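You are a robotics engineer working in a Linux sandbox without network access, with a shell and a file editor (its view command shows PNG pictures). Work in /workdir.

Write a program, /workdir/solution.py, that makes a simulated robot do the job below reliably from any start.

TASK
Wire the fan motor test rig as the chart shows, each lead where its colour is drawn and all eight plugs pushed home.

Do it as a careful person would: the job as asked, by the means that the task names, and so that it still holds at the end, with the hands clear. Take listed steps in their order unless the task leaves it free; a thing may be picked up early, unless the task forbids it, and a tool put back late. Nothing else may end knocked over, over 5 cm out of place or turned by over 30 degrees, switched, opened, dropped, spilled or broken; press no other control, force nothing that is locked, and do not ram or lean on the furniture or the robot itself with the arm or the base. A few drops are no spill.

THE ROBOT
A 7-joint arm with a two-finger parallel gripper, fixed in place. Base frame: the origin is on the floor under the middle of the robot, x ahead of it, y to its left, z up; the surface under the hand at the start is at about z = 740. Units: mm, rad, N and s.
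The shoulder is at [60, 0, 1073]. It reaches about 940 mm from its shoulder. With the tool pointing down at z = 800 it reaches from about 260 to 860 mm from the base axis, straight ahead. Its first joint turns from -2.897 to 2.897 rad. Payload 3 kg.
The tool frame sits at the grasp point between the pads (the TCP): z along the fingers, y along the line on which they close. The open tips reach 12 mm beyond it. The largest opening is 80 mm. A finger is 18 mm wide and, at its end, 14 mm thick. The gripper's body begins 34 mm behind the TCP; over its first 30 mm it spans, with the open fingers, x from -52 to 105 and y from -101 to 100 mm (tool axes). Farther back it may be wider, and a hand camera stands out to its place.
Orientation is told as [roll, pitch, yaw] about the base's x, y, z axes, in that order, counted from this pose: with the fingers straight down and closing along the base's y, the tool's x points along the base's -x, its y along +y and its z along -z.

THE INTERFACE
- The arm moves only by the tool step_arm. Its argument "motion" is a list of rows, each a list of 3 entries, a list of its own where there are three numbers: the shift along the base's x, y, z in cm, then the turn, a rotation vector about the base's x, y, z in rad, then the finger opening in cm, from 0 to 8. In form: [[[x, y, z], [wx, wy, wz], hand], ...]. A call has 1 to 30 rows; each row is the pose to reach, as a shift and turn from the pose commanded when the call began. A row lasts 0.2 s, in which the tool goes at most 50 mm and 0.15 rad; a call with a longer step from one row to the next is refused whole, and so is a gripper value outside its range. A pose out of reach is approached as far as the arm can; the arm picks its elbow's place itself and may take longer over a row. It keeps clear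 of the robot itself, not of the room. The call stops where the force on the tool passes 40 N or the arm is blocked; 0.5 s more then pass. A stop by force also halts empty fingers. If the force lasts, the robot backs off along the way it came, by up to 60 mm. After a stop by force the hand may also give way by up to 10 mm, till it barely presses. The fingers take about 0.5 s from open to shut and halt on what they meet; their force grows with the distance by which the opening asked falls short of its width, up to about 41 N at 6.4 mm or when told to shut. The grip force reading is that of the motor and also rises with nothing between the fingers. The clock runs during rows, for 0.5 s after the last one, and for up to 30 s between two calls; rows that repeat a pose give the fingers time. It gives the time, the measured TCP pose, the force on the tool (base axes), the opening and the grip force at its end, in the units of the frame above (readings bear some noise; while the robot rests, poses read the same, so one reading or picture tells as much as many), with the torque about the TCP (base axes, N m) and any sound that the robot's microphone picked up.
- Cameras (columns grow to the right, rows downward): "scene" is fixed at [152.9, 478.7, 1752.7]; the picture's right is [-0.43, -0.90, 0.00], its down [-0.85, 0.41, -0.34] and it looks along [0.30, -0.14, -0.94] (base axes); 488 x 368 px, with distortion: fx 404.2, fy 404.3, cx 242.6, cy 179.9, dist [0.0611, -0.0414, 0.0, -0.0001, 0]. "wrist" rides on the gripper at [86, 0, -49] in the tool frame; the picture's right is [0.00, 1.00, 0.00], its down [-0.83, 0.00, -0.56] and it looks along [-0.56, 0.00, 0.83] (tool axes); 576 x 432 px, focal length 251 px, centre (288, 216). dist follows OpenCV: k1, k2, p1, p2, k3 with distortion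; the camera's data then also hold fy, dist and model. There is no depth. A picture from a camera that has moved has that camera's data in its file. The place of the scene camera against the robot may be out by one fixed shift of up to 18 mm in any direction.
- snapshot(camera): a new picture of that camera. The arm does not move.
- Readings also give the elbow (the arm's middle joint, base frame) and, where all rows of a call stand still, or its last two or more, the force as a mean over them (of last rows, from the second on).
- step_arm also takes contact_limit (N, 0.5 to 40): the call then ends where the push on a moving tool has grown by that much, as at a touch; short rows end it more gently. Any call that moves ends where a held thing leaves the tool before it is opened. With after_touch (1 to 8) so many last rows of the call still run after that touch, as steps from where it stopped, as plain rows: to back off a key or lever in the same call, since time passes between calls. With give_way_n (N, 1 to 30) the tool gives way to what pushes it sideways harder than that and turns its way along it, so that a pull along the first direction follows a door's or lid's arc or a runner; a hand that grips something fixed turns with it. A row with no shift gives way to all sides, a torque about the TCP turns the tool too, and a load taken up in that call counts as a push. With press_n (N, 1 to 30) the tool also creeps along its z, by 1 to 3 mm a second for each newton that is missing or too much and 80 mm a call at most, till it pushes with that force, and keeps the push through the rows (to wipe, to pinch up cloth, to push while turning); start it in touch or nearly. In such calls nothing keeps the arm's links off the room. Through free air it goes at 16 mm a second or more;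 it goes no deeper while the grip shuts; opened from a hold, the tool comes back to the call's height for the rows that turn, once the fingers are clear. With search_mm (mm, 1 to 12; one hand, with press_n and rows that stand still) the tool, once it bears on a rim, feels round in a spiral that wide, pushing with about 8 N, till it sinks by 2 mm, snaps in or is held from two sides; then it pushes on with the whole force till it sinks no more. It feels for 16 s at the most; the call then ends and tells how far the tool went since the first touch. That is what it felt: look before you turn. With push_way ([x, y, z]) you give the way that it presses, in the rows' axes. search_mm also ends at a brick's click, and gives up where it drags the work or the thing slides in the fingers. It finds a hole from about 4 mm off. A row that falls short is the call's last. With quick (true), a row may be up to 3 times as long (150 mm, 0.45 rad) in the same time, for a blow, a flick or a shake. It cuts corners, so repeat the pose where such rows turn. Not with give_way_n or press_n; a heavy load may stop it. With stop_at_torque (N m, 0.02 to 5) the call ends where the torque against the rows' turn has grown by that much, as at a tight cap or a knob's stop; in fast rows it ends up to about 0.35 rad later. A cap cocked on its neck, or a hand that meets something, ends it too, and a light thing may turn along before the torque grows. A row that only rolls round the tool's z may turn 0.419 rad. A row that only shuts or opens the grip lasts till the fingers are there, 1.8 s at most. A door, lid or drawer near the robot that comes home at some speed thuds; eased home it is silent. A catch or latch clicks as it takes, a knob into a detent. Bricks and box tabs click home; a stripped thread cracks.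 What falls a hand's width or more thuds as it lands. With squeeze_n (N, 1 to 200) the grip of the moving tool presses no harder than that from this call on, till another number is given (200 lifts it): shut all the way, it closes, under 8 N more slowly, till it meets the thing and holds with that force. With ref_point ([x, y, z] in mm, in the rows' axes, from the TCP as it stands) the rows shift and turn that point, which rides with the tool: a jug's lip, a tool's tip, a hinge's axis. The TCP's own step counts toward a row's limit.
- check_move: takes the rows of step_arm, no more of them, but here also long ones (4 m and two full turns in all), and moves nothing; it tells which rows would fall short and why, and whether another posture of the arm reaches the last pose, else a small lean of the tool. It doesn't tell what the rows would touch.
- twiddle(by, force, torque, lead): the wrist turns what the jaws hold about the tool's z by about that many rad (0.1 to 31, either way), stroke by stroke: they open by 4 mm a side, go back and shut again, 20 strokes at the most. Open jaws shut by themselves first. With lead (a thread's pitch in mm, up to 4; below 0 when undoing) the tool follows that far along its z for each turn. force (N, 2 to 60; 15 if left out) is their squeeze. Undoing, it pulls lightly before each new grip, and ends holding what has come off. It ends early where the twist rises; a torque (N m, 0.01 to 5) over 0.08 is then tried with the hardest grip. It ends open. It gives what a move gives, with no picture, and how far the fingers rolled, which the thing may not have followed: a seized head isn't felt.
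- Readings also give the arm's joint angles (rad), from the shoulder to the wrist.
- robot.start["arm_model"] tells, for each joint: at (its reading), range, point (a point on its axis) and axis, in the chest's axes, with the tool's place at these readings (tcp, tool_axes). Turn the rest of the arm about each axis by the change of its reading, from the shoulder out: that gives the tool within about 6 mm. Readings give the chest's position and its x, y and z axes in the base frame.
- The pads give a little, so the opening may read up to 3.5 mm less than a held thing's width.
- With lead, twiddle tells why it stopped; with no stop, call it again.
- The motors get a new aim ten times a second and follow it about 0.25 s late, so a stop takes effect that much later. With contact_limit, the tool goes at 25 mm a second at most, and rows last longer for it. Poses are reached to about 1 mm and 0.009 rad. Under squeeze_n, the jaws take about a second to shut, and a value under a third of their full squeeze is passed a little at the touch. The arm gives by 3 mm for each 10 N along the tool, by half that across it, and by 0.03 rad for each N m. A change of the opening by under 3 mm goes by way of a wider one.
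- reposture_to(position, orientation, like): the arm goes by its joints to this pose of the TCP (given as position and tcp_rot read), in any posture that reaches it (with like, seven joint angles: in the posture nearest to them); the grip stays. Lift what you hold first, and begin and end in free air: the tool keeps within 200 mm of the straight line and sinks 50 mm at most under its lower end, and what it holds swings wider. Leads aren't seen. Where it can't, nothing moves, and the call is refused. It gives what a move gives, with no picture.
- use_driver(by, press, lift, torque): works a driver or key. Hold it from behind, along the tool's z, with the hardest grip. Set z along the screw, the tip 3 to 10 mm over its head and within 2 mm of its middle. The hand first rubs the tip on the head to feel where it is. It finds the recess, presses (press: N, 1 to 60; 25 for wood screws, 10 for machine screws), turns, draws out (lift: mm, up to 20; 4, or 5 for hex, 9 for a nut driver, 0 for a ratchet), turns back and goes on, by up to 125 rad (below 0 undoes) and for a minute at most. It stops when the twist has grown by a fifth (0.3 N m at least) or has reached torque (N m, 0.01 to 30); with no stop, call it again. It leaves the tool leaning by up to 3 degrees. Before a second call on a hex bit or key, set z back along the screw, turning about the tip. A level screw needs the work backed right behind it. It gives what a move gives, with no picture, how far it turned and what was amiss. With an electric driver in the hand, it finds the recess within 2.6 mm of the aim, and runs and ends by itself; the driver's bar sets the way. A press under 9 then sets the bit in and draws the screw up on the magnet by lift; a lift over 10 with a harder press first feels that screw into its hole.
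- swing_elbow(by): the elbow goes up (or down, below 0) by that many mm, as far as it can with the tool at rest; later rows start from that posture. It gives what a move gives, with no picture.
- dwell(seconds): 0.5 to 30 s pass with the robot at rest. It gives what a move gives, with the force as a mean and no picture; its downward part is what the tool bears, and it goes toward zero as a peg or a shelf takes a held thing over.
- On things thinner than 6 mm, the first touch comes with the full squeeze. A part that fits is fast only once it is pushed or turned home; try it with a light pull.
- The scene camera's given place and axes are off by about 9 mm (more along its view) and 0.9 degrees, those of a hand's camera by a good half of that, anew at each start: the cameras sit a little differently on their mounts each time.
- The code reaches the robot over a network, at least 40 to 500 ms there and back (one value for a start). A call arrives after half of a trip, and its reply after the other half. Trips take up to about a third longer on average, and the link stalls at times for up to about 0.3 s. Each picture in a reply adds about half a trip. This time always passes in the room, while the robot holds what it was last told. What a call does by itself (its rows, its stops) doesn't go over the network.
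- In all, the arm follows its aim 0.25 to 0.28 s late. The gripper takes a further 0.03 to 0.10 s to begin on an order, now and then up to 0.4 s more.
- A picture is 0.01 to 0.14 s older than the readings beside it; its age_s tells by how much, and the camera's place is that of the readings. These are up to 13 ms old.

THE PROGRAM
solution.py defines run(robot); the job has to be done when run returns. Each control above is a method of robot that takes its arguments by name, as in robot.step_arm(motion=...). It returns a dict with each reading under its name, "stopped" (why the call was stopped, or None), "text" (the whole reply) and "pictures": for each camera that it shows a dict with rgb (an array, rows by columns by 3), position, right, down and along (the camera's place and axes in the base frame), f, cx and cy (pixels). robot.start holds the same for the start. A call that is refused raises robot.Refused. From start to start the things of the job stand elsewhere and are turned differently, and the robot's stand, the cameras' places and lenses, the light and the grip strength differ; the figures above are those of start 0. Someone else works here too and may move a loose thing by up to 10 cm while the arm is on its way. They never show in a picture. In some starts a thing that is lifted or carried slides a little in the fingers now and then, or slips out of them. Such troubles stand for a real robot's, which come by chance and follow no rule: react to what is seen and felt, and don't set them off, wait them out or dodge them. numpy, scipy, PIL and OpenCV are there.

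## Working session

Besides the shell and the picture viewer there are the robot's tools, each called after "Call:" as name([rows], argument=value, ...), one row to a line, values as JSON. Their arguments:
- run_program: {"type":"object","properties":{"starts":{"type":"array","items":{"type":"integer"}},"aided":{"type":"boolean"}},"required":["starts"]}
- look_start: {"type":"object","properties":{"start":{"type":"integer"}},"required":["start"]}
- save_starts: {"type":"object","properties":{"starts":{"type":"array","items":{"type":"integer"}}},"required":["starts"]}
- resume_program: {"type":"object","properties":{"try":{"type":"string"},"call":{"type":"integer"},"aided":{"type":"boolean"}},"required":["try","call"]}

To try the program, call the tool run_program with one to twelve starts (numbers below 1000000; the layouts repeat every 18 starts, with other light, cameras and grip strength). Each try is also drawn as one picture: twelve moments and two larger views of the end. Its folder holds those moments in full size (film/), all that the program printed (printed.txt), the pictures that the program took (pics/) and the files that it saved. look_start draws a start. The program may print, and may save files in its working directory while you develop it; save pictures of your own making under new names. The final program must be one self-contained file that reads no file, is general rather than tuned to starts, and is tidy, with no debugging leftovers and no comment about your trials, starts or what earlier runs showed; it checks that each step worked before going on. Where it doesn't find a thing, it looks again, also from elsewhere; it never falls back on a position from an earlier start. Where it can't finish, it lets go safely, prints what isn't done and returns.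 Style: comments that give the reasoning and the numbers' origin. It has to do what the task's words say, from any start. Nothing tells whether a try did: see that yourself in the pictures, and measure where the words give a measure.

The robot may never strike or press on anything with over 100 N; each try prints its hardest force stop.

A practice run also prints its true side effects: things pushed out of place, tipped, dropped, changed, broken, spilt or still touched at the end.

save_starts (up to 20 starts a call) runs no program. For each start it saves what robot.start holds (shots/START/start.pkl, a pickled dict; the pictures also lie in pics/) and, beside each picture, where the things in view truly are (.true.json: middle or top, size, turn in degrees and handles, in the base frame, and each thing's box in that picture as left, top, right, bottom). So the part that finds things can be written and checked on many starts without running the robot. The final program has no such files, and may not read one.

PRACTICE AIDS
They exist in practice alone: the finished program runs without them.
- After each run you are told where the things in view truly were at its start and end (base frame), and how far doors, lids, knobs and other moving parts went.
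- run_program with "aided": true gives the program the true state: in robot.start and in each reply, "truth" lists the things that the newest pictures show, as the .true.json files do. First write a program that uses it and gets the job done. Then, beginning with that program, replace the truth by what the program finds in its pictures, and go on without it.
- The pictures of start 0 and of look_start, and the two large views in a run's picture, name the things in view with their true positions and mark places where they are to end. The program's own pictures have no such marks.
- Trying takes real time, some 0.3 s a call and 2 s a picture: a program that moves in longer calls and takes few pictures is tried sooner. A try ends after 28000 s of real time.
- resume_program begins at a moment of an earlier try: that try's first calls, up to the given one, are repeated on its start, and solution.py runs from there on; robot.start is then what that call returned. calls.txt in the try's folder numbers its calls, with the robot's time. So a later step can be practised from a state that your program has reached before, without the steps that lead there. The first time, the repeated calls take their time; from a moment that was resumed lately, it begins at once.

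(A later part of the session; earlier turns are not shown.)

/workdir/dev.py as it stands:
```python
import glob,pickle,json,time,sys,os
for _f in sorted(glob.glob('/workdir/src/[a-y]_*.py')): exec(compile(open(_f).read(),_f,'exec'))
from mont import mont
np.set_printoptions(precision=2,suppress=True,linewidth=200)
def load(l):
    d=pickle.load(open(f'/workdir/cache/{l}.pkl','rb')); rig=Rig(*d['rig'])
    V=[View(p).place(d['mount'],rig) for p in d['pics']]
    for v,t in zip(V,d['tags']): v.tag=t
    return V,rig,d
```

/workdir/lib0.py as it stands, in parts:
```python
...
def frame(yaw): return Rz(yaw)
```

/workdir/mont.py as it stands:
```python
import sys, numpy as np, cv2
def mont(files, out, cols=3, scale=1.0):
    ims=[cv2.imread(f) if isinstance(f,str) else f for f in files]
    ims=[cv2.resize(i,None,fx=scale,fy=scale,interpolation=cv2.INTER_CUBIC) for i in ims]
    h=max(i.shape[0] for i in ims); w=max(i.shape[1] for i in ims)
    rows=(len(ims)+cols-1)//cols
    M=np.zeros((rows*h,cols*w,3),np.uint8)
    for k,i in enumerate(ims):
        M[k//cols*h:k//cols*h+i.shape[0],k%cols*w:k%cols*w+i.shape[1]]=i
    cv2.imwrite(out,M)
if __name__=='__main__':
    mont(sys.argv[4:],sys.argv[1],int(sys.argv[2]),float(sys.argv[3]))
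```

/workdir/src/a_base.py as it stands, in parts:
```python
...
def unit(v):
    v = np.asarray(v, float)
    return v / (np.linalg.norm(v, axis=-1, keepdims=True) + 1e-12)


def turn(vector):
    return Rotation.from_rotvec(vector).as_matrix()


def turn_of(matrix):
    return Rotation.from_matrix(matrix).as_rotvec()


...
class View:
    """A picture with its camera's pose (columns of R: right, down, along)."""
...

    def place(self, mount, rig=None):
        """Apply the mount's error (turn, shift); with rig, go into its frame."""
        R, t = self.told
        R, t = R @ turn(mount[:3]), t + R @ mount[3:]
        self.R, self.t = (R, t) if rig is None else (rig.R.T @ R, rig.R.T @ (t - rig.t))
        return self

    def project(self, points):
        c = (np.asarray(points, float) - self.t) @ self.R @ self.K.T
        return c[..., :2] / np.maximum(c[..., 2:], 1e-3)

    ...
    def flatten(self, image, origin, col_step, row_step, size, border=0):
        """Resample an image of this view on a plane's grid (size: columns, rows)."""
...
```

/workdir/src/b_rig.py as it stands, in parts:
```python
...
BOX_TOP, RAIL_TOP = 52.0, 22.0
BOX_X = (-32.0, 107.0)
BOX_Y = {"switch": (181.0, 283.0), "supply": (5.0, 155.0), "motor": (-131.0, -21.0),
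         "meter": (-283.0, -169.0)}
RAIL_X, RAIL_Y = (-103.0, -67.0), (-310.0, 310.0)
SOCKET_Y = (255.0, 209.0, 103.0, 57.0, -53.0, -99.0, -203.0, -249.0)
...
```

View /workdir/v/m.png

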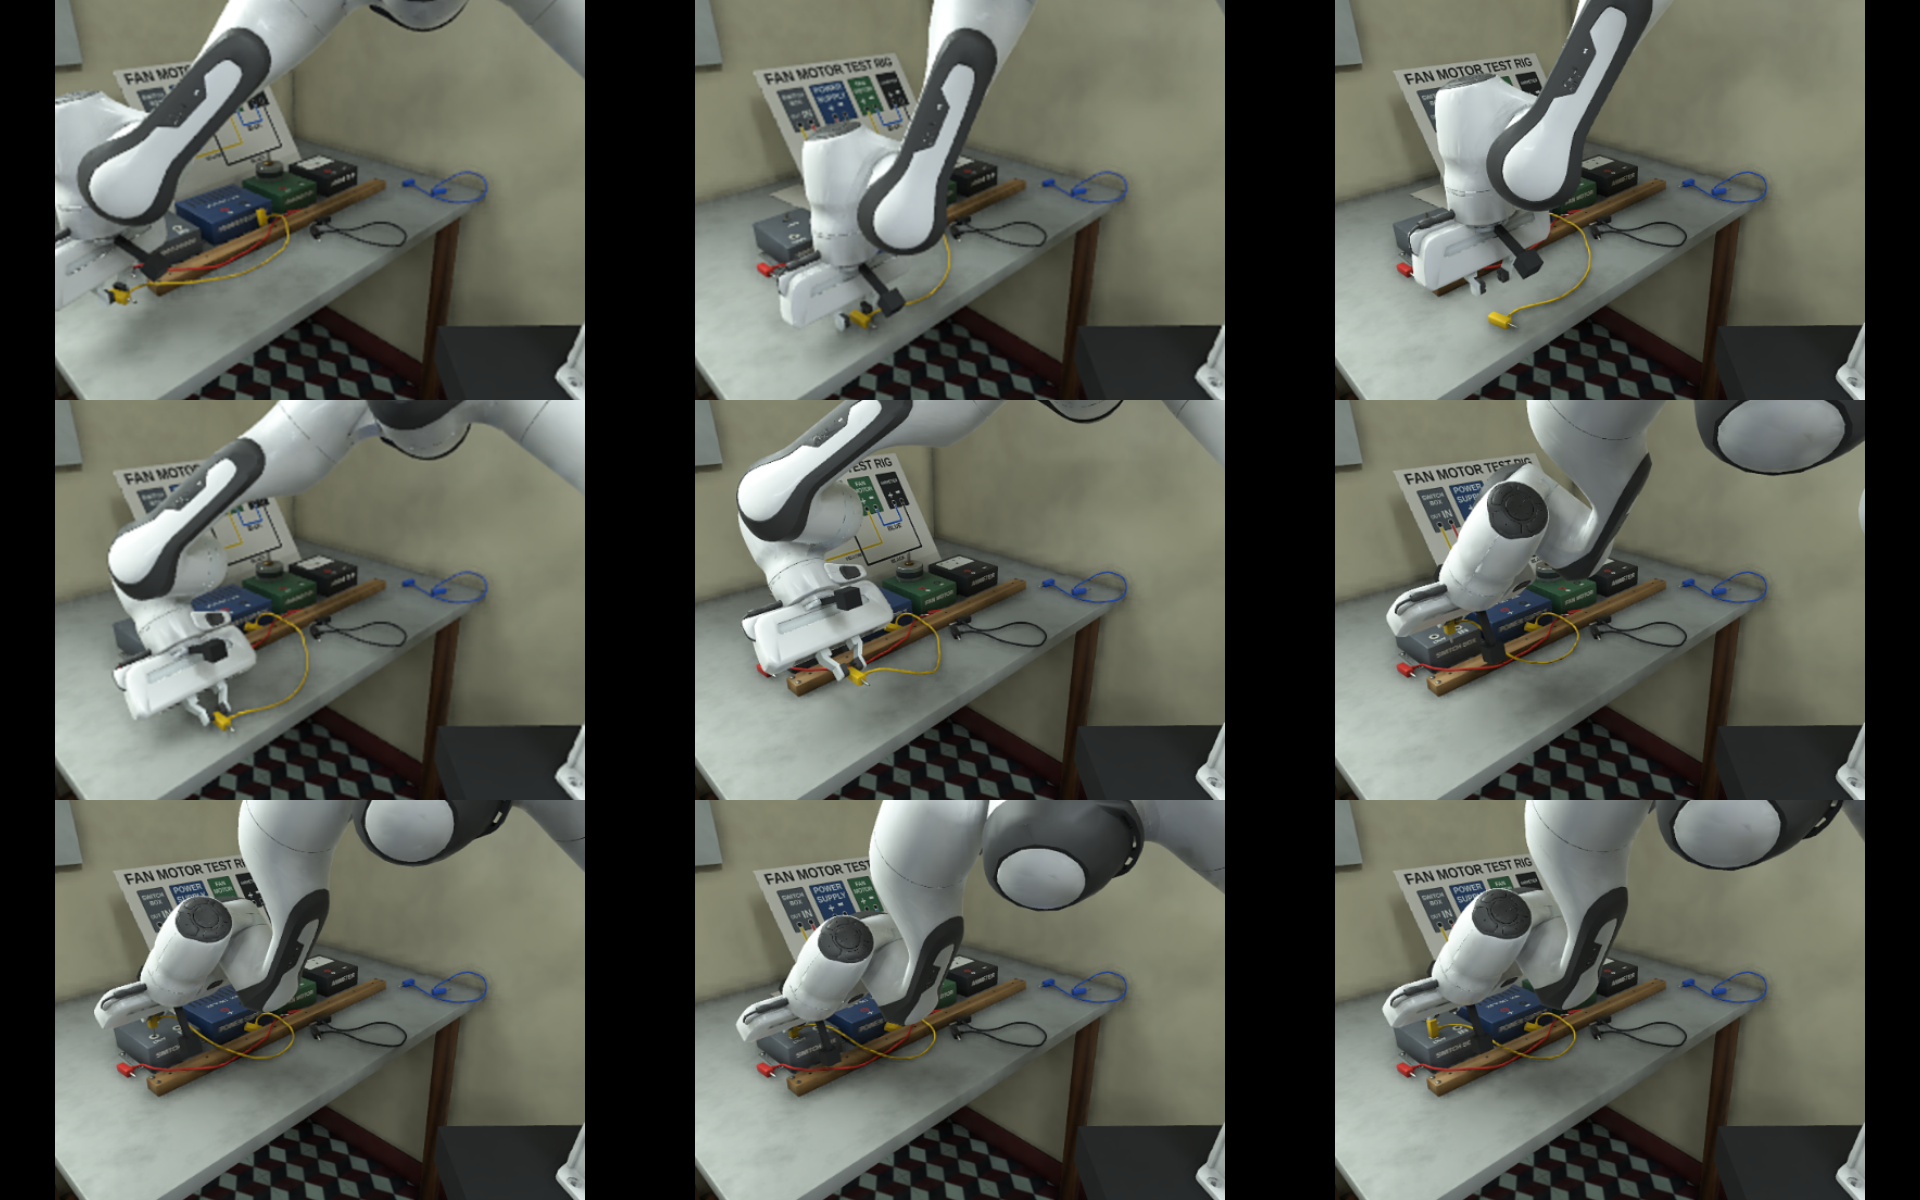

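```bash
cd /workdir && for r in 006 007; do echo $r; cut -c1-170 runs/${r}_start15/printed.txt | head -40; done; sed -n '/^def run/,$p' runs/007_start15/solution.py | head -40
```

```text
006
STOP stopped in row 11: the force on the tool changed by as much as was asked; the commanded pose now lies on the row's line, as far along as the tool got [  0.16136393  
TOUCH 55 0 1.4 16.700000000000045 [-0.5, -1.3, 4.1] [-0.33, 0.21, -0.01] [0.911, 0.508, 0.147, 2.464, -2.794, 0.813, -0.154]
STOP stopped in row 10: the force on the tool changed by as much as was asked; the commanded pose now lies on the row's line, as far along as the tool got [ -1.03863607  
TOUCH 60 0 1.4 22.399999999999977 [0.3, 0.3, 1.1] [-0.01, 0.01, -0.01] [0.901, 0.51, 0.169, 2.499, -2.803, 0.934, -0.147]
STOP stopped in row 11: the force on the tool changed by as much as was asked; the commanded pose now lies on the row's line, as far along as the tool got [  0.06136393  
TOUCH 65 0 1.4 28.100000000000023 [-1.4, -2.7, 6.8] [-0.43, 0.24, -0.03] [0.892, 0.517, 0.188, 2.541, -2.826, 1.077, -0.127]
STOP stopped in row 11: the force on the tool changed by as much as was asked; the commanded pose now lies on the row's line, as far along as the tool got [  0.86136393  
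TOUCH 70 0 1.4 33.5 [0.4, -0.4, 0.2] [-0.02, 0.03, -0.01] [0.892, 0.534, 0.204, 2.567, -2.815, 1.204, -0.12]
STOP stopped in row 12: the force on the tool changed by as much as was asked; the commanded pose now lies on the row's line, as far along as the tool got [ -0.23863607  
TOUCH 80 0 1.4 43.39999999999998 [-0.1, -0.2, 0.1] [-0.06, 0.01, 0.01] [0.913, 0.593, 0.204, 2.601, -2.827, 1.475, -0.094]
STOP stopped in row 11: the force on the tool changed by as much as was asked; the commanded pose now lies on the row's line, as far along as the tool got [ -0.03863607  
TOUCH 0 15 1.4 17.299999999999955 [0.2, 0.3, 1.1] [-0.01, -0.03, 0.04] [0.819, 0.536, 0.04, 2.339, -1.354, 0.038, -0.162]
STOP stopped in row 12: the force on the tool changed by as much as was asked; the commanded pose now lies on the row's line, as far along as the tool got [ -0.33863607  
TOUCH 0 25 1.4 20.100000000000023 [0.1, -0.5, 0.8] [0.01, 0.01, 0.02] [0.672, 0.548, 0.222, 2.262, -2.147, 0.168, 0.609]
STOP stopped in row 21: the force on the tool changed by as much as was asked; the commanded pose now lies on the row's line, as far along as the tool got [  1.06136393  
TOUCH 0 35 1.4 22.5 [-0.4, -0.5, 1.2] [-0.03, 0.0, -0.04] [0.625, 0.525, 0.328, 2.316, -2.536, 0.36, 1.005]
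STOP stopped in row 29: the force on the tool passed its limit at 40 N (the readings are from after the stop); the commanded pose is now the measured one [-0.73863607  0.
TOUCH 0 50 1.4 34.89999999999998 [-0.8, 0.0, 0.7] [-0.04, 0.02, 0.05] [0.639, 0.473, 0.368, 2.45, -2.747, 0.677, 1.246]
STOP stopped in row 13: the force on the tool changed by as much as was asked; the commanded pose now lies on the row's line, as far along as the tool got [  0.16136393  
TOUCH 0 15 8 25.700000000000045 [0.1, 0.0, 1.1] [0.01, 0.07, 0.01] [0.845, 0.508, 0.017, 2.368, -1.264, 0.026, -0.237]
STOP stopped in row 13: the force on the tool changed by as much as was asked; the commanded pose now lies on the row's line, as far along as the tool got [  1.06136393  
TOUCH 0 25 8 34.200000000000045 [-0.3, -0.1, 0.7] [-0.02, 0.05, -0.04] [0.754, 0.503, 0.141, 2.272, -2.136, 0.122, 0.627]
007
STOP None [-27.8  55.1 -12.3]
STOP None [ -26.9   55.1 -100.5]
STOP None [ -26.1   54.8 -125.7]
down [-131.9  320.8  142.2] [-0.9, -0.5, -0.3] None 30.1 0.0 None [('yellow plug', array([-125.8,  368.6,    7. ]), 90), ('yellow plug', array([-56.5,  47.6,  28. ]), 15)
shut [-132.1  321.2  142.3] [0.8, -0.4, 0.7] [-0.15, 0.22, 0.11] 0.1 27.5 None [('yellow plug', array([-125.8,  368.6,    7. ]), 90), ('yellow plug', array([-56.5,  47.6,
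STOP None [-25.7  54.9 -64.6]
up [-132.2  321.   141.1] [0.3, 0.3, 0.7] None 0.1 27.7 None [('yellow plug', array([-125.8,  368.6,    7. ]), 90), ('yellow plug', array([-56.5,  47.6,  28. ]), 15)]
turned [-80.  306.5 136.6] [0.2, 0.9, 0.2] None 0.1 27.7 None [('yellow plug', array([-125.8,  368.6,    7. ]), 90), ('yellow plug', array([-56.5,  47.6,  28. ]), 15)]
over [ -9.9 257.1 104.4] [0.3, 0.7, -0.4] None 0.1 27.3 None [('yellow plug', array([-125.8,  368.6,    7. ]), 90), ('yellow plug', array([-56.5,  47.6,  28. ]), 15)]
touch [ -9.3 255.8  93.4] [0.0, -0.2, 0.3] None 0.1 27.3 None [('yellow plug', array([-125.8,  368.6,    7. ]), 90), ('yellow plug', array([-56.5,  47.6,  28. ]), 15)]
time: 23.4
position: [351.7, 676.0, 807.0]
tcp_rot: [-0.002, -0.785, 0.78]
force: [-0.5, -0.8, 1.3]
mean force: [-0.11, -0.16, 5.26]
torque: [-0.02, -0.03, -0.01]
grip_width: 0.1
finger_force: 0.1
joint angles: [1.74, 1.028, -0.766, 1.745, -0.768, -0.213, 1.531]
elbow: [66.8, 307.5, 1183.6]
joints allow a turn about the tool's z of: [2.618, -5.76]
the tool went since the first touch: [0.3, 0.0, 0.0]
chest position: [-0.1, 0.2, 1073.0]
chest axes: [[1.0, 0.0, 0.0], [0.0, 1.0, 0.0], [0.0, 0.0, 1.0]]
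stops so far: 1, the hardest at 40 N
stopped in row 10: the force on the tool passed its limit at 40 N (the readings are from after the stop); the commanded pose is now the measured one
search [ -9.3 255.   67. ] [-0.5, -0.8, 1.3] [-0.11, -0.16, 5.26] 0.1 0.1 None [('yellow plug', array([-125.8,  368.6,    7. ]), 90), ('yellow plug', array([-56.5,  47.6,
open [ -9.4 255.1  67. ] [0.1, 0.9, 1.1] [-0.16, -0.14, 0.4] 23.7 0.1 None [('yellow plug', array([-125.8,  368.6,    7. ]), 90)]
back [-52.3 254.8 109.3] [0.0, -0.7, 0.0] None 23.7 0.0 None [('yellow plug', array([-125.8,  368.6,    7. ]), 90)]
end [-150.4  199.3  200.6] [-0.2, 0.6, 0.0] None 23.7 0.2 None [('yellow plug', array([-125.8,  368.6,    7. ]), 90), ('yellow plug', array([-56.5,  47.6,  28. ]), 15)]
def run(robot):
    a=A(robot)
    rig=Rig(538.6,502.3,740,np.radians(45))
    rad=np.radians
    def show(t): print(t,rig.R.T@(a.p-rig.t),a.r['force'],a.r.get('mean force'),a.r['grip_width'],a.r['finger_force'],a.r.get('sound'),[ (x['name'],rig.R.T@(np.array(x['centre'])-rig.t),x['tilt']) for x in a.r.get('truth',[]) if x['name']=='yellow plug'])
    np.set_printoptions(precision=1,suppress=True)
    d=np.array([np.cos(rad(199)),np.sin(rad(199)),0]); tail=np.array([-104.5,380.5,7])+[0,0,0]
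    R=tool_axes(rad(19),rad(45)); p=tail+7.5*d+[0,0,9.5]
    def go(p,R,**k): return a.go(rig.to_base(p),rig.R@R,**k)
    go(p+[0,0,120],R,g=3); go(p+[0,0,30],R); a.snap()
    go(p,R,v=5); show('down'); a.snap()
    a.go(g=0,hold=4); show('shut'); a.snap()
    go(p+[0,0,60],R,v=10); show('up'); a.snap(); a.snap('scene')
    tip=R.T@(tail+52*d-p); axis=R.T@d
    R2=tool_axes(0,rad(-45)); s=np.array([0,255,52.])
    go(s+[-70,50,40]-R2@tip,R2,v=20,w=0.1); show('turned'); a.snap(); a.snap('scene')
    go(s+[0,0,8]-R2@tip,R2,v=20); show('over'); a.snap(); a.snap('scene')
    go(s+[0,0,-3]-R2@tip,R2,v=1.5,contact_limit=2); show('touch'); a.snap()
    r=robot.step_arm(motion=[[[0,0,0],[0,0,0],0]]*10,press_n=15,search_mm=5,push_way=[0,0,-1]); a.r=r; a.cp=a.p; a.cR=a.R; print(r['text']); show('search'); a.snap(); a.snap('scene')
    a.go(g=2.4,hold=3); show('open'); a.snap()
    a.go(a.p-60*a.R[:,2],v=10); show('back'); a.snap(); a.snap('scene')
    go([-150,200,200],tool_axes(0,0)); a.snap(); show('end')
    a.save()
```

```bash
cd /workdir && for r in runs/004_start36 runs/005_start15 runs/005_start10 runs/006_start15; do echo $r; grep TOUCH $r/printed.txt | cut -c1-90; done; sed -n '/^def run/,$p' runs/006_start15/solution.py | head -40;  sed -n '/^def run/,$p' runs/004_start36/solution.py | head -30
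```

```text
runs/004_start36
TOUCH 0 12.600000000000023 [-0.2, 0.0, 0.3] [0.0, 0.01, -0.02] [0.422, 0.485, 0.202, 2.449
TOUCH -25 14.899999999999977 [0.8, -0.3, -0.1] [0.01, 0.02, 0.04] [1.656, 0.677, -0.742, 2
TOUCH -35 15.399999999999977 [-1.3, 0.0, 1.0] [-0.03, -0.03, 0.0] [1.911, 0.873, -0.885, 2
TOUCH -40 23.600000000000023 [-0.4, -0.1, 0.5] [0.02, 0.03, 0.01] [2.012, 0.955, -0.948, 2
TOUCH -45 33.0 [0.1, 0.5, 0.4] [0.0, -0.02, 0.02] [2.105, 1.044, -1.0, 2.391, 0.29, 0.469,
TOUCH -50 41.10000000000002 [-1.1, -0.5, 2.3] [0.2, 0.19, 0.12] [2.168, 1.117, -1.035, 2.3
TOUCH -55 49.39999999999998 [-0.5, -1.3, 2.4] [0.08, 0.09, 0.06] [2.241, 1.213, -1.068, 2.
TOUCH -60 60.0 [-0.4, 1.1, -0.2] [0.01, 0.04, 0.02] [2.293, 1.274, -1.091, 2.351, 0.291, 0
TOUCH -70 78.60000000000002 [1.1, 0.1, 0.2] [0.01, 0.01, 0.02] [2.358, 1.386, -1.121, 2.31
TOUCH 10 13.600000000000023 [1.3, -0.2, 0.2] [-0.01, 0.0, -0.01] [1.372, 0.585, -0.595, 2.
TOUCH 20 14.700000000000045 [0.0, -0.5, 1.2] [-0.01, 0.03, 0.01] [1.3, 0.588, -0.604, 2.32
TOUCH 30 15.0 [0.4, -0.3, 0.7] [0.0, 0.01, 0.02] [1.21, 0.613, -0.6, 2.283, 1.246, 0.92, 0
TOUCH 40 15.299999999999955 [0.4, 0.0, 1.0] [-0.03, -0.02, -0.01] [1.112, 0.656, -0.59, 2.
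TOUCH 50 14.799999999999955 [0.4, -0.5, 1.6] [-0.01, 0.0, 0.02] [1.004, 0.71, -0.555, 2.16
runs/005_start15
runs/005_start10
runs/006_start15
TOUCH 55 0 1.4 16.700000000000045 [-0.5, -1.3, 4.1] [-0.33, 0.21, -0.01] [0.911, 0.508, 0.
TOUCH 60 0 1.4 22.399999999999977 [0.3, 0.3, 1.1] [-0.01, 0.01, -0.01] [0.901, 0.51, 0.169
TOUCH 65 0 1.4 28.100000000000023 [-1.4, -2.7, 6.8] [-0.43, 0.24, -0.03] [0.892, 0.517, 0.
TOUCH 70 0 1.4 33.5 [0.4, -0.4, 0.2] [-0.02, 0.03, -0.01] [0.892, 0.534, 0.204, 2.567, -2.
TOUCH 80 0 1.4 43.39999999999998 [-0.1, -0.2, 0.1] [-0.06, 0.01, 0.01] [0.913, 0.593, 0.20
TOUCH 0 15 1.4 17.299999999999955 [0.2, 0.3, 1.1] [-0.01, -0.03, 0.04] [0.819, 0.536, 0.04
TOUCH 0 25 1.4 20.100000000000023 [0.1, -0.5, 0.8] [0.01, 0.01, 0.02] [0.672, 0.548, 0.222
TOUCH 0 35 1.4 22.5 [-0.4, -0.5, 1.2] [-0.03, 0.0, -0.04] [0.625, 0.525, 0.328, 2.316, -2.
TOUCH 0 50 1.4 34.89999999999998 [-0.8, 0.0, 0.7] [-0.04, 0.02, 0.05] [0.639, 0.473, 0.368
TOUCH 0 15 8 25.700000000000045 [0.1, 0.0, 1.1] [0.01, 0.07, 0.01] [0.845, 0.508, 0.017, 2
TOUCH 0 25 8 34.200000000000045 [-0.3, -0.1, 0.7] [-0.02, 0.05, -0.04] [0.754, 0.503, 0.14
def run(robot):
    a=A(robot)
    rig=Rig(538.6,502.3,740,np.radians(45))
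    c=rig.to_base([-215,100,0])
    for h,pitch,roll,g,z0 in ((180,55,0,1.4,30),(180,60,0,1.4,35),(180,65,0,1.4,40),(180,70,0,1.4,45),(180,80,0,1.4,60),(90,0,15,1.4,30),(90,0,25,1.4,35),(90,0,35,1.4,50),(90,0,50,1.4,75),(90,0,15,8,40),(90,0,25,8,50)):
        R=rig.R@yawed(np.radians(h))@turn([np.radians(-roll),0,0])@turn([0,np.radians(pitch),0])@TOOL_DOWN
        if pitch==55: a.go(c+[0,0,200],rig.R@tool_axes(1.5))
        a.go(c+[0,0,120],R,g=g)
        a.go(c+[0,0,z0],R)
        r=a.go(c+[0,0,5],R,v=1.5,contact_limit=3)
        print('TOUCH',pitch,roll,g,r['position'][2]-740,r['force'],r['torque'],r['joint angles'])
        a.go(c+[0,0,120],R)
    for h in (90,0,-90):
        a.go([50,450,1120],yawed(np.radians(h-10))@TOOL_DOWN,g=1.4); a.snap('scene'); a.snap()
    a.save()
def run(robot):
    a=A(robot)
    F=Rz(np.radians(45))
    # pitch<0: tool z leans toward heading, camera up
    for deg in (0,-25,-35,-40,-45,-50,-55,-60,-70,10,20,30,40,50):
        yaw=np.radians(45-90) if deg<=0 else np.radians(45-90)
        R=down(yaw,np.radians(deg))
        c=F@[505,-80,0]
        a.go(c+[0,0,850],R,g=1.4)
        a.go(c+[0,0,820 if deg>20 or deg<-50 else 785],R)
        r=a.go(c+[0,0,735],R,v=4,contact_limit=3)
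        print('TOUCH',deg,r['position'][2]-740,r['force'],r['torque'],r['joint angles'])
        if deg in(-45,-70,40): a.snap('scene')
        a.go(c+[0,0,850],R)
    a.save()
```

```bash
cd /workdir && cat > t6.py <<'EOF'
from dev import *
V,rig,d=load(1); L=pickle.load(open('runs/008_start15/log.pkl','rb'))
ims=[]
def draw(v,w,Rt,pt):
    im=cv2.resize((255*(v.rgb[...,::-1]/255.)**0.7).astype('u1'),None,fx=2,fy=2,interpolation=cv2.INTER_CUBIC)
    for s in(-1,1):
        for (z,x,a,b),c in zip(((12,9,0,14),(-9,9,0,14),(-28,9,10,24),(-34,9,10,26)),((0,0,255),(0,255,0),(255,0,0),(0,255,255))):
            P=np.array([[x,s*(w/2+a),z],[x,s*(w/2+b),z],[-x,s*(w/2+b),z],[-x,s*(w/2+a),z]])@Rt.T+pt
            cv2.polylines(im,[((v.project(P)+.5)*2*16).astype(np.int32)],True,c,1,cv2.LINE_AA,4)
    return im[440:]
for l in (1,5,6):
    V,rig,d=load(l); v=V[4]; LL=pickle.load(open(glob.glob(f"runs/*_start{d['s']}/log.pkl")[-1],'rb'))
    R,t=v.told
    rel=np.mean([(View(x['pic']).told[1]-x['p'])@x['R'] for x in LL],0); relR=np.mean([x['R'].T@View(x['pic']).told[0] for x in LL],0)
    print(l,rel,relR.ravel(),np.std([(View(x['pic']).told[1]-x['p'])@x['R'] for x in LL],0),np.std([turn_of(relR.T@x['R'].T@View(x['pic']).told[0]) for x in LL],0)*1000,d['mount'][3:])
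    Rt=R@relR.T; pt=t-Rt@rel
    ims.append(draw(v,80,rig.R.T@Rt,rig.R.T@(pt-rig.t)))
x=L[6]; ims.append(draw(View(x['pic']),14,x['R'],x['p']))
mont(ims,'v/m.png',2,0.85)
EOF
python t6.py
```

```text
1 [ 86.4   -0.04 -50.01] [-0.   -0.83 -0.56  1.   -0.   -0.   -0.   -0.56  0.83] [0.78 1.45 0.3 ] [1.05 1.27 1.1 ] [ -0.29   3.36 -12.61]
5 [ 86.2   -0.29 -49.83] [ 0.   -0.83 -0.56  1.    0.    0.   -0.   -0.56  0.83] [0.89 0.96 0.19] [1.28 1.31 1.  ] [-6.71 -0.3  14.14]
6 [ 86.     0.02 -50.05] [ 0.   -0.83 -0.56  1.    0.    0.   -0.   -0.56  0.83] [0.87 1.05 0.37] [0.78 1.68 1.62] [-8.07 -2.55 -0.1 ]
```

View /workdir/v/m.png

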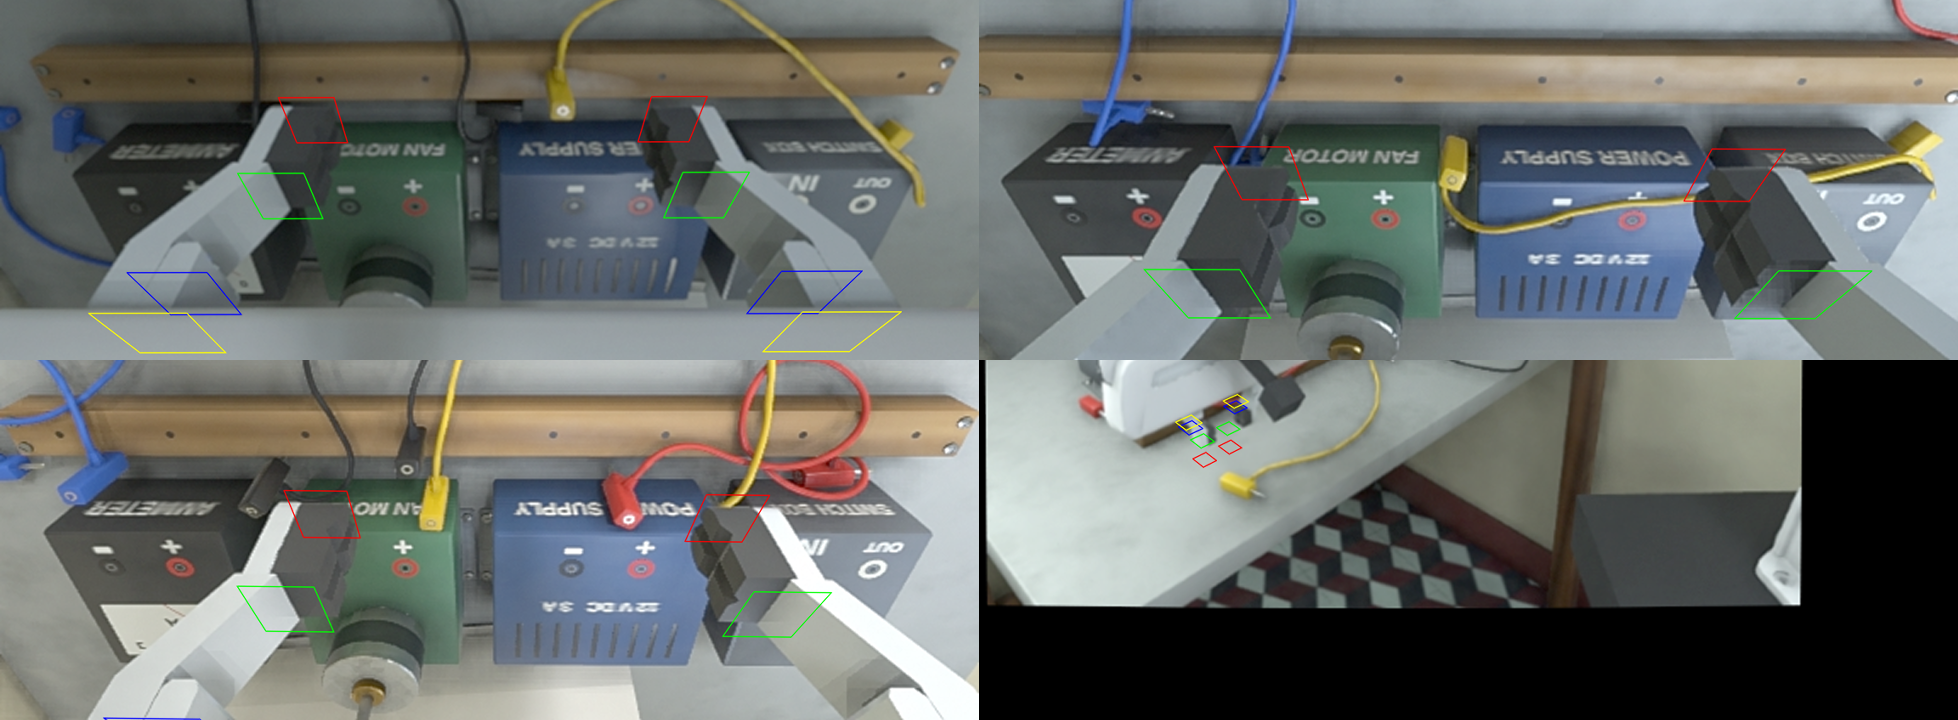

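```bash
cd /workdir
cat > src/c_sight.py <<'EOF'
# What stands fixed on the table, as boxes (x, y and z ranges) in the rig's frame.
TABLE_X, TABLE_Y = (-290.0, 330.0), (-468.0, 468.0)
SOLIDS = {"table": (TABLE_X, TABLE_Y, (-30.0, 0.0)),
          "rail": (RAIL_X, RAIL_Y, (0.0, RAIL_TOP)),
          **{name: (BOX_X, ys, (0.0, BOX_TOP)) for name, ys in BOX_Y.items()},
          "rotor": ((39.0, 99.0), (-106.0, -46.0), (BOX_TOP, 95.0))}
SURFACE = {name: i for i, name in enumerate(SOLIDS)}
COLOURS = ("red", "yellow", "blue", "black")

# The hand camera in the tool's frame, as the task gives it.
CAMERA_AT = np.array([86.0, 0.0, -49.0])
CAMERA_AXES = unit([[0, 1, 0], [-0.83, 0, -0.56], [-0.56, 0, 0.83]]).T


def cast(view):
    """For each pixel, the fixed surface that it shows (-1: none) and its height."""
    cols, rows = np.meshgrid(np.arange(view.size[0]), np.arange(view.size[1]))
    rays = view.rays(np.dstack([cols, rows])).astype("f4").transpose(2, 0, 1)
    step = 1 / np.where(np.abs(rays) < 1e-6, 1e-6, rays)
    nearest, surface = np.full(cols.shape, 1e4, "f4"), np.full(cols.shape, -1, "i1")
    for index, box in enumerate(SOLIDS.values()):
        a, b = ((np.array(box)[:, k] - view.t).astype("f4")[:, None, None] * step for k in (0, 1))
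        enter, leave = np.minimum(a, b).max(0), np.maximum(a, b).min(0)
        hit = (enter < leave) & (enter > 0) & (enter < nearest)
        nearest[hit], surface[hit] = enter[hit], index
    return surface, view.t[2] + nearest * rays[2]


def hand_mask(view, R, p, opening, rim=2.5):
    """Pixels that the fingers and the gripper's body cover, with a rim in mm."""
    # Sections through a finger (z, inner y, outer y), from its outline in pictures.
    sections = ((12 + rim, 0, 14), (-9, 0, 14), (-28, 10, 25), (-45, 10, 27))
    blocks = [[(x, side * (opening / 2 + y), z) for z, inner, outer in pair
               for y in (inner - rim, outer + rim) for x in (-9 - rim, 9 + rim)]
              for pair in zip(sections, sections[1:]) for side in (-1, 1)]
    blocks.append([(x, y, z) for x in (-35, 33) for y in (-101, 101) for z in (-34, -44)])
    mask = np.zeros(view.size[::-1], np.uint8)
    for block in blocks:
        pixels = view.project(np.array(block) @ R.T + p)
        cv2.fillConvexPoly(mask, cv2.convexHull(np.round(pixels).astype(np.int32)), 1)
    return mask > 0


def tool_of(view):
    """The tool's axes and place that go with a placed view of the hand camera."""
    R_told, t_told = view.told
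    R = view.frame[0] @ R_told @ CAMERA_AXES.T
    return R, view.frame[0] @ t_told + view.frame[1] - R @ CAMERA_AT
EOF
python - <<'EOF'
import re
s=open('/workdir/src/a_base.py').read()
old=s[s.index('    def place('):s.index('    def project(')]
new='''    def place(self, mount, rig):
        """Apply the mount's error (turn, shift) and go into the rig's frame."""
        R, t = rig.R.T @ self.told[0], rig.R.T @ (self.told[1] - rig.t)
        self.R, self.t = R @ turn(mount[:3]), t + R @ mount[3:]
        # The told pose is steadier than the TCP's reading, so the tool is taken from it.
        self.tool_R = R @ CAMERA_AXES.T
        self.tool_p = t - self.tool_R @ CAMERA_AT
        return self

'''
s=s.replace(old,new)
s=s.replace('''def turn(vector):''','''# The hand camera in the tool's frame, as the task gives it.
CAMERA_AT = np.array([86.0, 0.0, -49.0])
CAMERA_AXES = unit([[0, 1, 0], [-0.83, 0, -0.56], [-0.56, 0, 0.83]]).T


def turn(vector):''')
open('/workdir/src/a_base.py','w').write(s)
s=open('/workdir/src/c_sight.py').read()
s=s[:s.index('\n\ndef tool_of')]
s=s.replace(s[s.index('\n# The hand camera in'):s.index('\n\ndef cast')],'')
s=s.replace('def hand_mask(view, R, p, opening','def hand_mask(view, opening').replace('@ R.T + p)','@ view.tool_R.T + view.tool_p)')
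open('/workdir/src/c_sight.py','w').write(s)
EOF
cat > t7.py <<'EOF'
from dev import *
for l in range(18):
    V,rig,d=load(l); LL=pickle.load(open(glob.glob(f"runs/*_start{d['s']}/log.pkl")[-1],'rb'))
    rel=np.mean([(View(x['pic']).told[1]-x['p'])@x['R'] for x in LL],0); rr=np.mean([turn_of(CAMERA_AXES.T@x['R'].T@View(x['pic']).told[0]) for x in LL],0)*1000
    S={}
    for v in V[2:14]:
        su,h=cast(v); su[hand_mask(v,80)]=-1
        lg=np.log(v.rgb.astype('f4')+4); tb=np.median(lg[su==0],0); lg=lg-tb
        f=np.dstack([lg[...,0]-lg[...,1],lg[...,1]-lg[...,2],lg.mean(-1)])
        S.setdefault('tb',[]).append([tb[0]-tb[1],tb[1]-tb[2],tb.mean()])
        for n in('rail','supply','meter'):
            if (su==SURFACE[n]).sum()>2000: S.setdefault(n,[]).append(np.median(f[su==SURFACE[n]],0))
        for o in d['T']:
            c=(np.array(o['centre'])-[*rig.t[:2],740])@rig.R; px=v.project(c).astype(int)
            if (px>10).all() and px[0]<560 and px[1]<400 and su[px[1],px[0]]>=0 and h[px[1],px[0]]<c[2]:
                w=f[px[1]-8:px[1]+9,px[0]-8:px[0]+9].reshape(-1,3); k={'red':w[:,0],'yel':w[:,1],'blu':-w[:,0]-w[:,1],'bla':-w[:,2]}[o['name'][:3]]
                S.setdefault(o['name'][:3],[]).append(w[np.argsort(k)[-80:-30]].mean(0))
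    print(l,np.round(rel),np.round(rr),*[f'{k}{np.median(S[k],0)}' for k in('tb','rail','supply','meter','red','yel','blu','bla')])
EOF
python t7.py | sed 's/  */ /g'
```

```text
0 [ 87. -0. -50.] [-4. 0. 2.] tb[-0.02 0.12 4.64] rail[ 0.25 0.35 -0.41] supply[-0.23 -0.36 -0.69] meter[ 0.01 0.03 -1.06] red[ 1.25 0.07 -0.81] yel[ 0.23 1.49 -0.78] blu[-0.52 -0.75 -0.91] bla[-0.06 0.03 -2.13]
1 [ 86. -0. -50.] [-3. -0. 1.] tb[-0.09 0.02 4.41] rail[ 0.27 0.36 -0.42] supply[-0.21 -0.36 -0.53] meter[ 0.01 0.03 -1.15] red[ 1.27 0.07 -0.54] yel[ 0.23 1.87 -0.62] blu[-0.6 -0.77 -0.59] bla[-0.01 -0. -1.89]
2 [ 86. 0. -50.] [-4. 1. 0.] tb[-0.06 0.03 4.66] rail[ 0.26 0.35 -0.48] supply[-0.22 -0.35 -0.61] meter[ 0.01 0.05 -1.05] red[ 1.41 0.2 -1.09] yel[ 0.25 1.82 -0.75] blu[-0.59 -0.77 -0.58] bla[-0.01 0.02 -1.73]
3 [ 86. 0. -50.] [-4. 0. 1.] tb[-0.08 0. 4.75] rail[ 0.26 0.35 -0.45] supply[-0.23 -0.36 -0.7 ] meter[ 0.01 0.02 -1.07] red[ 1.27 0.05 -0.74] yel[ 0.25 2. -0.83] blu[-0.54 -0.75 -0.47] bla[-0.02 0.02 -1.73]
4 [ 86. -0. -50.] [-4. 1. -0.] tb[-0.08 0.02 4.7 ] rail[ 0.26 0.34 -0.46] supply[-0.19 -0.33 -0.77] meter[ 0.01 0.03 -0.98] red[ 1.28 0.16 -0.97] yel[ 0.22 1.25 -0.52] blu[-0.47 -0.74 -0.71] bla[ 0.03 0.04 -1.51]
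5 [ 86. -0. -50.] [-3. 1. -1.] tb[-0.09 -0.03 4.9 ] rail[ 0.25 0.34 -0.31] supply[-0.18 -0.33 -0.64] meter[ 0.01 -0.01 -0.95] red[ 1.25 0.06 -1.06] yel[ 0.21 1.36 -0.47] blu[-0.65 -0.8 -1.01] bla[-0.02 -0.02 -1.39]
6 [ 86. 0. -50.] [-4. 1. -1.] tb[-0.03 0.05 4.97] rail[ 0.25 0.31 -0.47] supply[-0.21 -0.34 -0.69] meter[ 0.01 0.03 -0.94] red[ 1.31 0.09 -0.99] yel[ 0.23 1.73 -0.73] blu[-0.58 -0.78 -0.58] bla[ 0.07 0.06 -1.64]
7 [ 86. -0. -50.] [-3. 1. -2.] tb[-0.08 0.03 4.69] rail[ 0.26 0.34 -0.44] supply[-0.2 -0.34 -0.65] meter[ 0. 0.02 -0.98] red[ 1.23 0.04 -0.72] yel[ 0.22 1.52 -0.55] blu[-0.52 -0.75 -0.5 ] bla[-0.04 0. -1.68]
8 [ 86. -0. -50.] [-4. 2. -1.] tb[-0.06 0.02 4.78] rail[ 0.25 0.33 -0.37] supply[-0.22 -0.36 -0.58] meter[ 0.01 0.01 -0.99] red[ 1.21 0.07 -0.86] yel[ 0.27 1.98 -0.95] blu[-0.56 -0.76 -0.72] bla[ 0.01 0. -1.84]
9 [ 86. 0. -50.] [-3. 1. 0.] tb[-0.04 0.08 5.04] rail[ 0.24 0.33 -0.45] supply[-0.21 -0.35 -0.68] meter[ 0. 0. -1.02] red[ 1.09 0.04 -0.57] yel[ 0.21 1.61 -0.78] blu[-0.48 -0.69 -0.85] bla[ 0.07 0.12 -1.68]
10 [ 86. 0. -50.] [-3. -0. 1.] tb[-0.08 0.01 4.87] rail[ 0.26 0.32 -0.44] supply[-0.19 -0.33 -0.52] meter[ 0.01 -0. -0.95] red[ 1.31 0.18 -1.11] yel[ 0.23 1.72 -0.58] blu[-0.52 -0.73 -0.64] bla[ 0.13 0.06 -1.55]
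11 [ 86. 0. -50.] [-4. 0. 0.] tb[-0.04 0.01 4.58] rail[ 0.26 0.35 -0.36] supply[-0.21 -0.34 -0.48] meter[ 0.01 0.01 -0.99] red[ 1.26 0.15 -0.93] yel[ 0.22 1.39 -0.42] blu[-0.54 -0.74 -0.47] bla[ 0.03 -0.01 -1.4 ]
12 [ 87. -0. -50.] [-3. -0. -0.] tb[-0.03 0.06 4.78] rail[ 0.26 0.35 -0.42] supply[-0.19 -0.33 -0.78] meter[ 0.01 0.01 -1.03] red[ 1.19 0.07 -0.95] yel[ 0.24 1.57 -0.68] blu[-0.54 -0.75 -0.54] bla[ 0.07 0.11 -1.76]
13 [ 86. 0. -50.] [-3. 1. -1.] tb[-0.07 0.04 4.65] rail[ 0.26 0.36 -0.47] supply[-0.22 -0.36 -0.68] meter[ 0.02 0.03 -1.02] red[ 1.27 0.17 -1.02] yel[ 0.25 1.73 -0.73] blu[-0.53 -0.73 -1.03] bla[-0.01 0.01 -1.91]
14 [ 86. 0. -50.] [-4. 1. 0.] tb[-0.08 -0.01 4.9 ] rail[ 0.25 0.33 -0.39] supply[-0.22 -0.36 -0.57] meter[-0.01 -0.01 -1.16] red[ 1.3 0.07 -0.75] yel[ 0.26 1.75 -0.63] blu[-0.57 -0.76 -1.04] bla[ 0.09 0.1 -1.64]
15 [ 86. -0. -50.] [-4. 1. 0.] tb[-0.05 0.04 4.84] rail[ 0.27 0.35 -0.41] supply[-0.21 -0.36 -0.69] meter[ 0.01 0.03 -0.96] red[ 1.21 0.07 -0.72] yel[ 0.24 1.75 -0.72] blu[-0.51 -0.74 -0.46] bla[-0.01 -0.03 -1.31]
16 [ 86. 0. -50.] [-4. 0. 0.] tb[-0.05 0.04 4.54] rail[ 0.24 0.33 -0.4 ] supply[-0.22 -0.31 -0.53] meter[ 0.01 0.03 -1.04] red[ 1.17 0.06 -0.38] yel[ 0.22 1.4 -0.43] blu[-0.61 -0.77 -0.95] bla[-0.01 -0.01 -1.47]
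17 [ 86. 0. -50.] [-3. 0. 1.] tb[-0.04 0.06 4.9 ] rail[ 0.24 0.31 -0.38] supply[-0.19 -0.33 -0.57] meter[ 0.01 0.04 -0.98] red[ 1.12 0.05 -0.85] yel[ 0.29 1.39 -0.64] blu[-0.5 -0.71 -0.8 ] bla[ 0.03 0.02 -1.55]
```

```bash
cd /workdir && sed -i 's/CAMERA_AXES = unit(.*/CAMERA_AXES = unit([[0, 1, 0], [-0.827, 0, -0.562], [-0.562, 0, 0.827]]).T/' src/a_base.py && cat >> src/a_base.py <<'EOF'


def ramp(value, low, high):
    """0 at low, 1 at high, straight between."""
    return np.clip((value - low) / (high - low), 0, 1)
EOF
cat >> src/c_sight.py <<'EOF'


def balanced(view, grey):
    """Log colours against the grey pixels: (redness, yellowness, brightness)."""
    light = np.log(cv2.GaussianBlur(view.rgb.astype("f4"), (0, 0), 0.6) + 4)
    r, g, b = (light - np.median(light[grey], 0)).transpose(2, 0, 1)
    return r - g, g - b, (r + g + b) / 3


def read_colours(view, opening):
    """Give the view .votes: per pixel and lead colour, +1 (it is), -1 (it isn't) or 0.

    Against the grey table, (redness, yellowness) is about (1.25, 0.1) for the red
    lead, (0.2, 1.6) for the yellow, (-0.55, -0.75) for the blue, (0.25, 0.35) for
    the rail and (-0.2, -0.35) for the supply; the limits lie between these."""
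    surface, view.floor = cast(view)
    hand = hand_mask(view, opening)
    table = (surface == SURFACE["table"]) & ~hand
    red, yellow, bright = balanced(view, table if table.sum() > 2000 else ~hand)
    blue = -red - yellow

    def near(pixels, size=5):
        return cv2.dilate(pixels.astype("u1"), np.ones((size, size), "u1")) > 0

    # Black is what is darker than the face behind it. The table is shaded unevenly,
    # so its own brightness is taken from a window wider than a plug.
    window = np.ones((int(45 * view.K[0, 0] / view.t[2]) // 2 * 2 + 1,) * 2, "u1")
    inner = table & ~near(~table)
    behind = cv2.dilate(np.where(inner, cv2.blur(bright, (3, 3)), -3).astype("f4"), window)
    behind = cv2.erode(np.where(inner, behind, 3).astype("f4"), window)
    for name, box in list(SOLIDS.items())[1:]:
        top = view.floor > box[2][1] - 0.01
        for face in (top, ~top):
            face = face & (surface == SURFACE[name]) & ~hand
            if face.any():
                behind[face] = np.median(bright[face])
    behind = np.minimum(behind, 0.5)
    plain = 1 - ramp(np.hypot(red, yellow), 0.2, 0.35)
    black = ramp(behind - bright, 0.25, 0.7) * ramp(-bright, 0.3, 0.7) * plain

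    share = np.dstack([ramp(red, 0.35, 0.75), ramp(yellow, 0.55, 0.9), ramp(blue, 0.3, 0.8), black])
    votes = 2 * share - 1
    supply = near(surface == SURFACE["supply"])
    votes[supply, 2] = (ramp(blue, 0.75, 1.0) - ramp(-blue, -0.4, -0.2))[supply]
    dark = near(np.isin(surface, [SURFACE["meter"], SURFACE["rotor"]])) | (behind < -1.2)
    votes[dark, 3] = -np.maximum(1 - plain, ramp(bright, -1.0, -0.6))[dark]
    # One lead may hide another, and the floor has colours of its own.
    votes = np.where((votes < 0) & (votes.max(-1, keepdims=True) > 0.3), 0.3 * votes, votes)
    votes[surface < 0] = np.minimum(votes[surface < 0], 0)
    votes[hand] = 0
    view.votes = votes.astype("f4")
    return view


CELL = 2.0                                 # half a cable's thickness


def carve(views, low, high):
    """Points (a CELL apart, between two corners) that the views agree are of each colour."""
    xs, ys, zs = (np.arange(a, b, CELL) for a, b in zip(low, high))
    found = [[] for _ in COLOURS]
    for z in zs:
        yes = np.zeros((len(ys), len(xs), len(COLOURS)), "f4")
        net = yes.copy()
        for view in views:
            plane = (np.array([xs[0], ys[0], z]), [CELL, 0, 0], [0, CELL, 0], (len(xs), len(ys)))
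            votes = view.flatten(view.votes, *plane)
            votes[view.flatten(view.floor, *plane) > z] = 0
            yes += np.maximum(votes, 0)
            net += votes
        # Two views fix a point; a vote against counts thrice, but twice for black,
        # whose gloss often looks grey.
        agreed = yes + (net - yes) * np.array([3, 3, 3, 2], "f4") > 1.6
        for k, points in enumerate(found):
            rows, cols = np.nonzero(agreed[..., k])
            points.append(np.column_stack([xs[cols], ys[rows], np.full(len(rows), z)]))
    return {colour: np.concatenate(points) for colour, points in zip(COLOURS, found)}
EOF
cat >> dev.py <<'EOF'
BGR=dict(red=(40,40,255),yellow=(0,210,230),blue=(255,110,30),black=(0,0,0))
def plan_img(cloud,s=1.0):
    im=np.full((int(460*s),int(950*s),3),235,'u1')
    f=lambda p:np.stack([(475-p[...,1])*s,(155-p[...,0])*s],-1)
    for n,b in SOLIDS.items():
        a=f(np.array(b).T).astype(int); cv2.rectangle(im,tuple(a[0]),tuple(a[1]),(150,190,150),1)
    for y in SOCKET_Y: cv2.circle(im,tuple(f(np.array([0,y])).astype(int)),3,(150,190,150),1)
    A=[(p,c) for c,P in cloud.items() for p in P]; A.sort(key=lambda x:x[0][2])
    for p,c in A:
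        q=f(p).astype(int); k=min(p[2]/130,.7); col=tuple(float(x) for x in np.array(BGR[c])*(1-k)+k*np.array((255,255,255) if c!='black' else (255,0,255)))
        cv2.rectangle(im,tuple(q-int(s*.9)),tuple(q+int(s*.9)),col,-1)
    return im,f
EOF
cat > t8.py <<'EOF'
from dev import *
ims=[]
for l in map(int,sys.argv[1].split(',')):
    V,rig,d=load(l); V=V[2:14]
    t=time.time(); [read_colours(v,80) for v in V]; t1=time.time()
    C=carve(V,(-300,-470,2),(150,470,100)); print(l,t1-t,time.time()-t1,{k:len(v) for k,v in C.items()})
    pickle.dump(C,open(f'cache/cloud{l}.pkl','wb'))
    im,f=plan_img(C)
    for o in d['T']:
        c=(np.array(o['centre'])-[*rig.t[:2],740])@rig.R; cv2.circle(im,tuple(f(c).astype(int)),2,(0,255,0),-1)
    cv2.putText(im,str(l),(10,25),0,.8,(0,0,0)); ims.append(im)
mont(ims,'v/m.png',2,1)
EOF
python t8.py 0,1,3,4,8,10
```

```text
0 3.3468477725982666 2.5095479488372803 {'red': 3854, 'yellow': 2484, 'blue': 4932, 'black': 7298}
1 3.4981164932250977 2.597815990447998 {'red': 3863, 'yellow': 1477, 'blue': 3541, 'black': 10207}
3 3.4392261505126953 2.5796995162963867 {'red': 3740, 'yellow': 5049, 'blue': 4481, 'black': 7012}
4 3.107978105545044 2.5797722339630127 {'red': 4848, 'yellow': 2678, 'blue': 3815, 'black': 10353}
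8 3.6595335006713867 2.732261896133423 {'red': 4824, 'yellow': 4865, 'blue': 4025, 'black': 6916}
10 3.486809492111206 2.65324330329895 {'red': 3667, 'yellow': 3134, 'blue': 3350, 'black': 7388}
```

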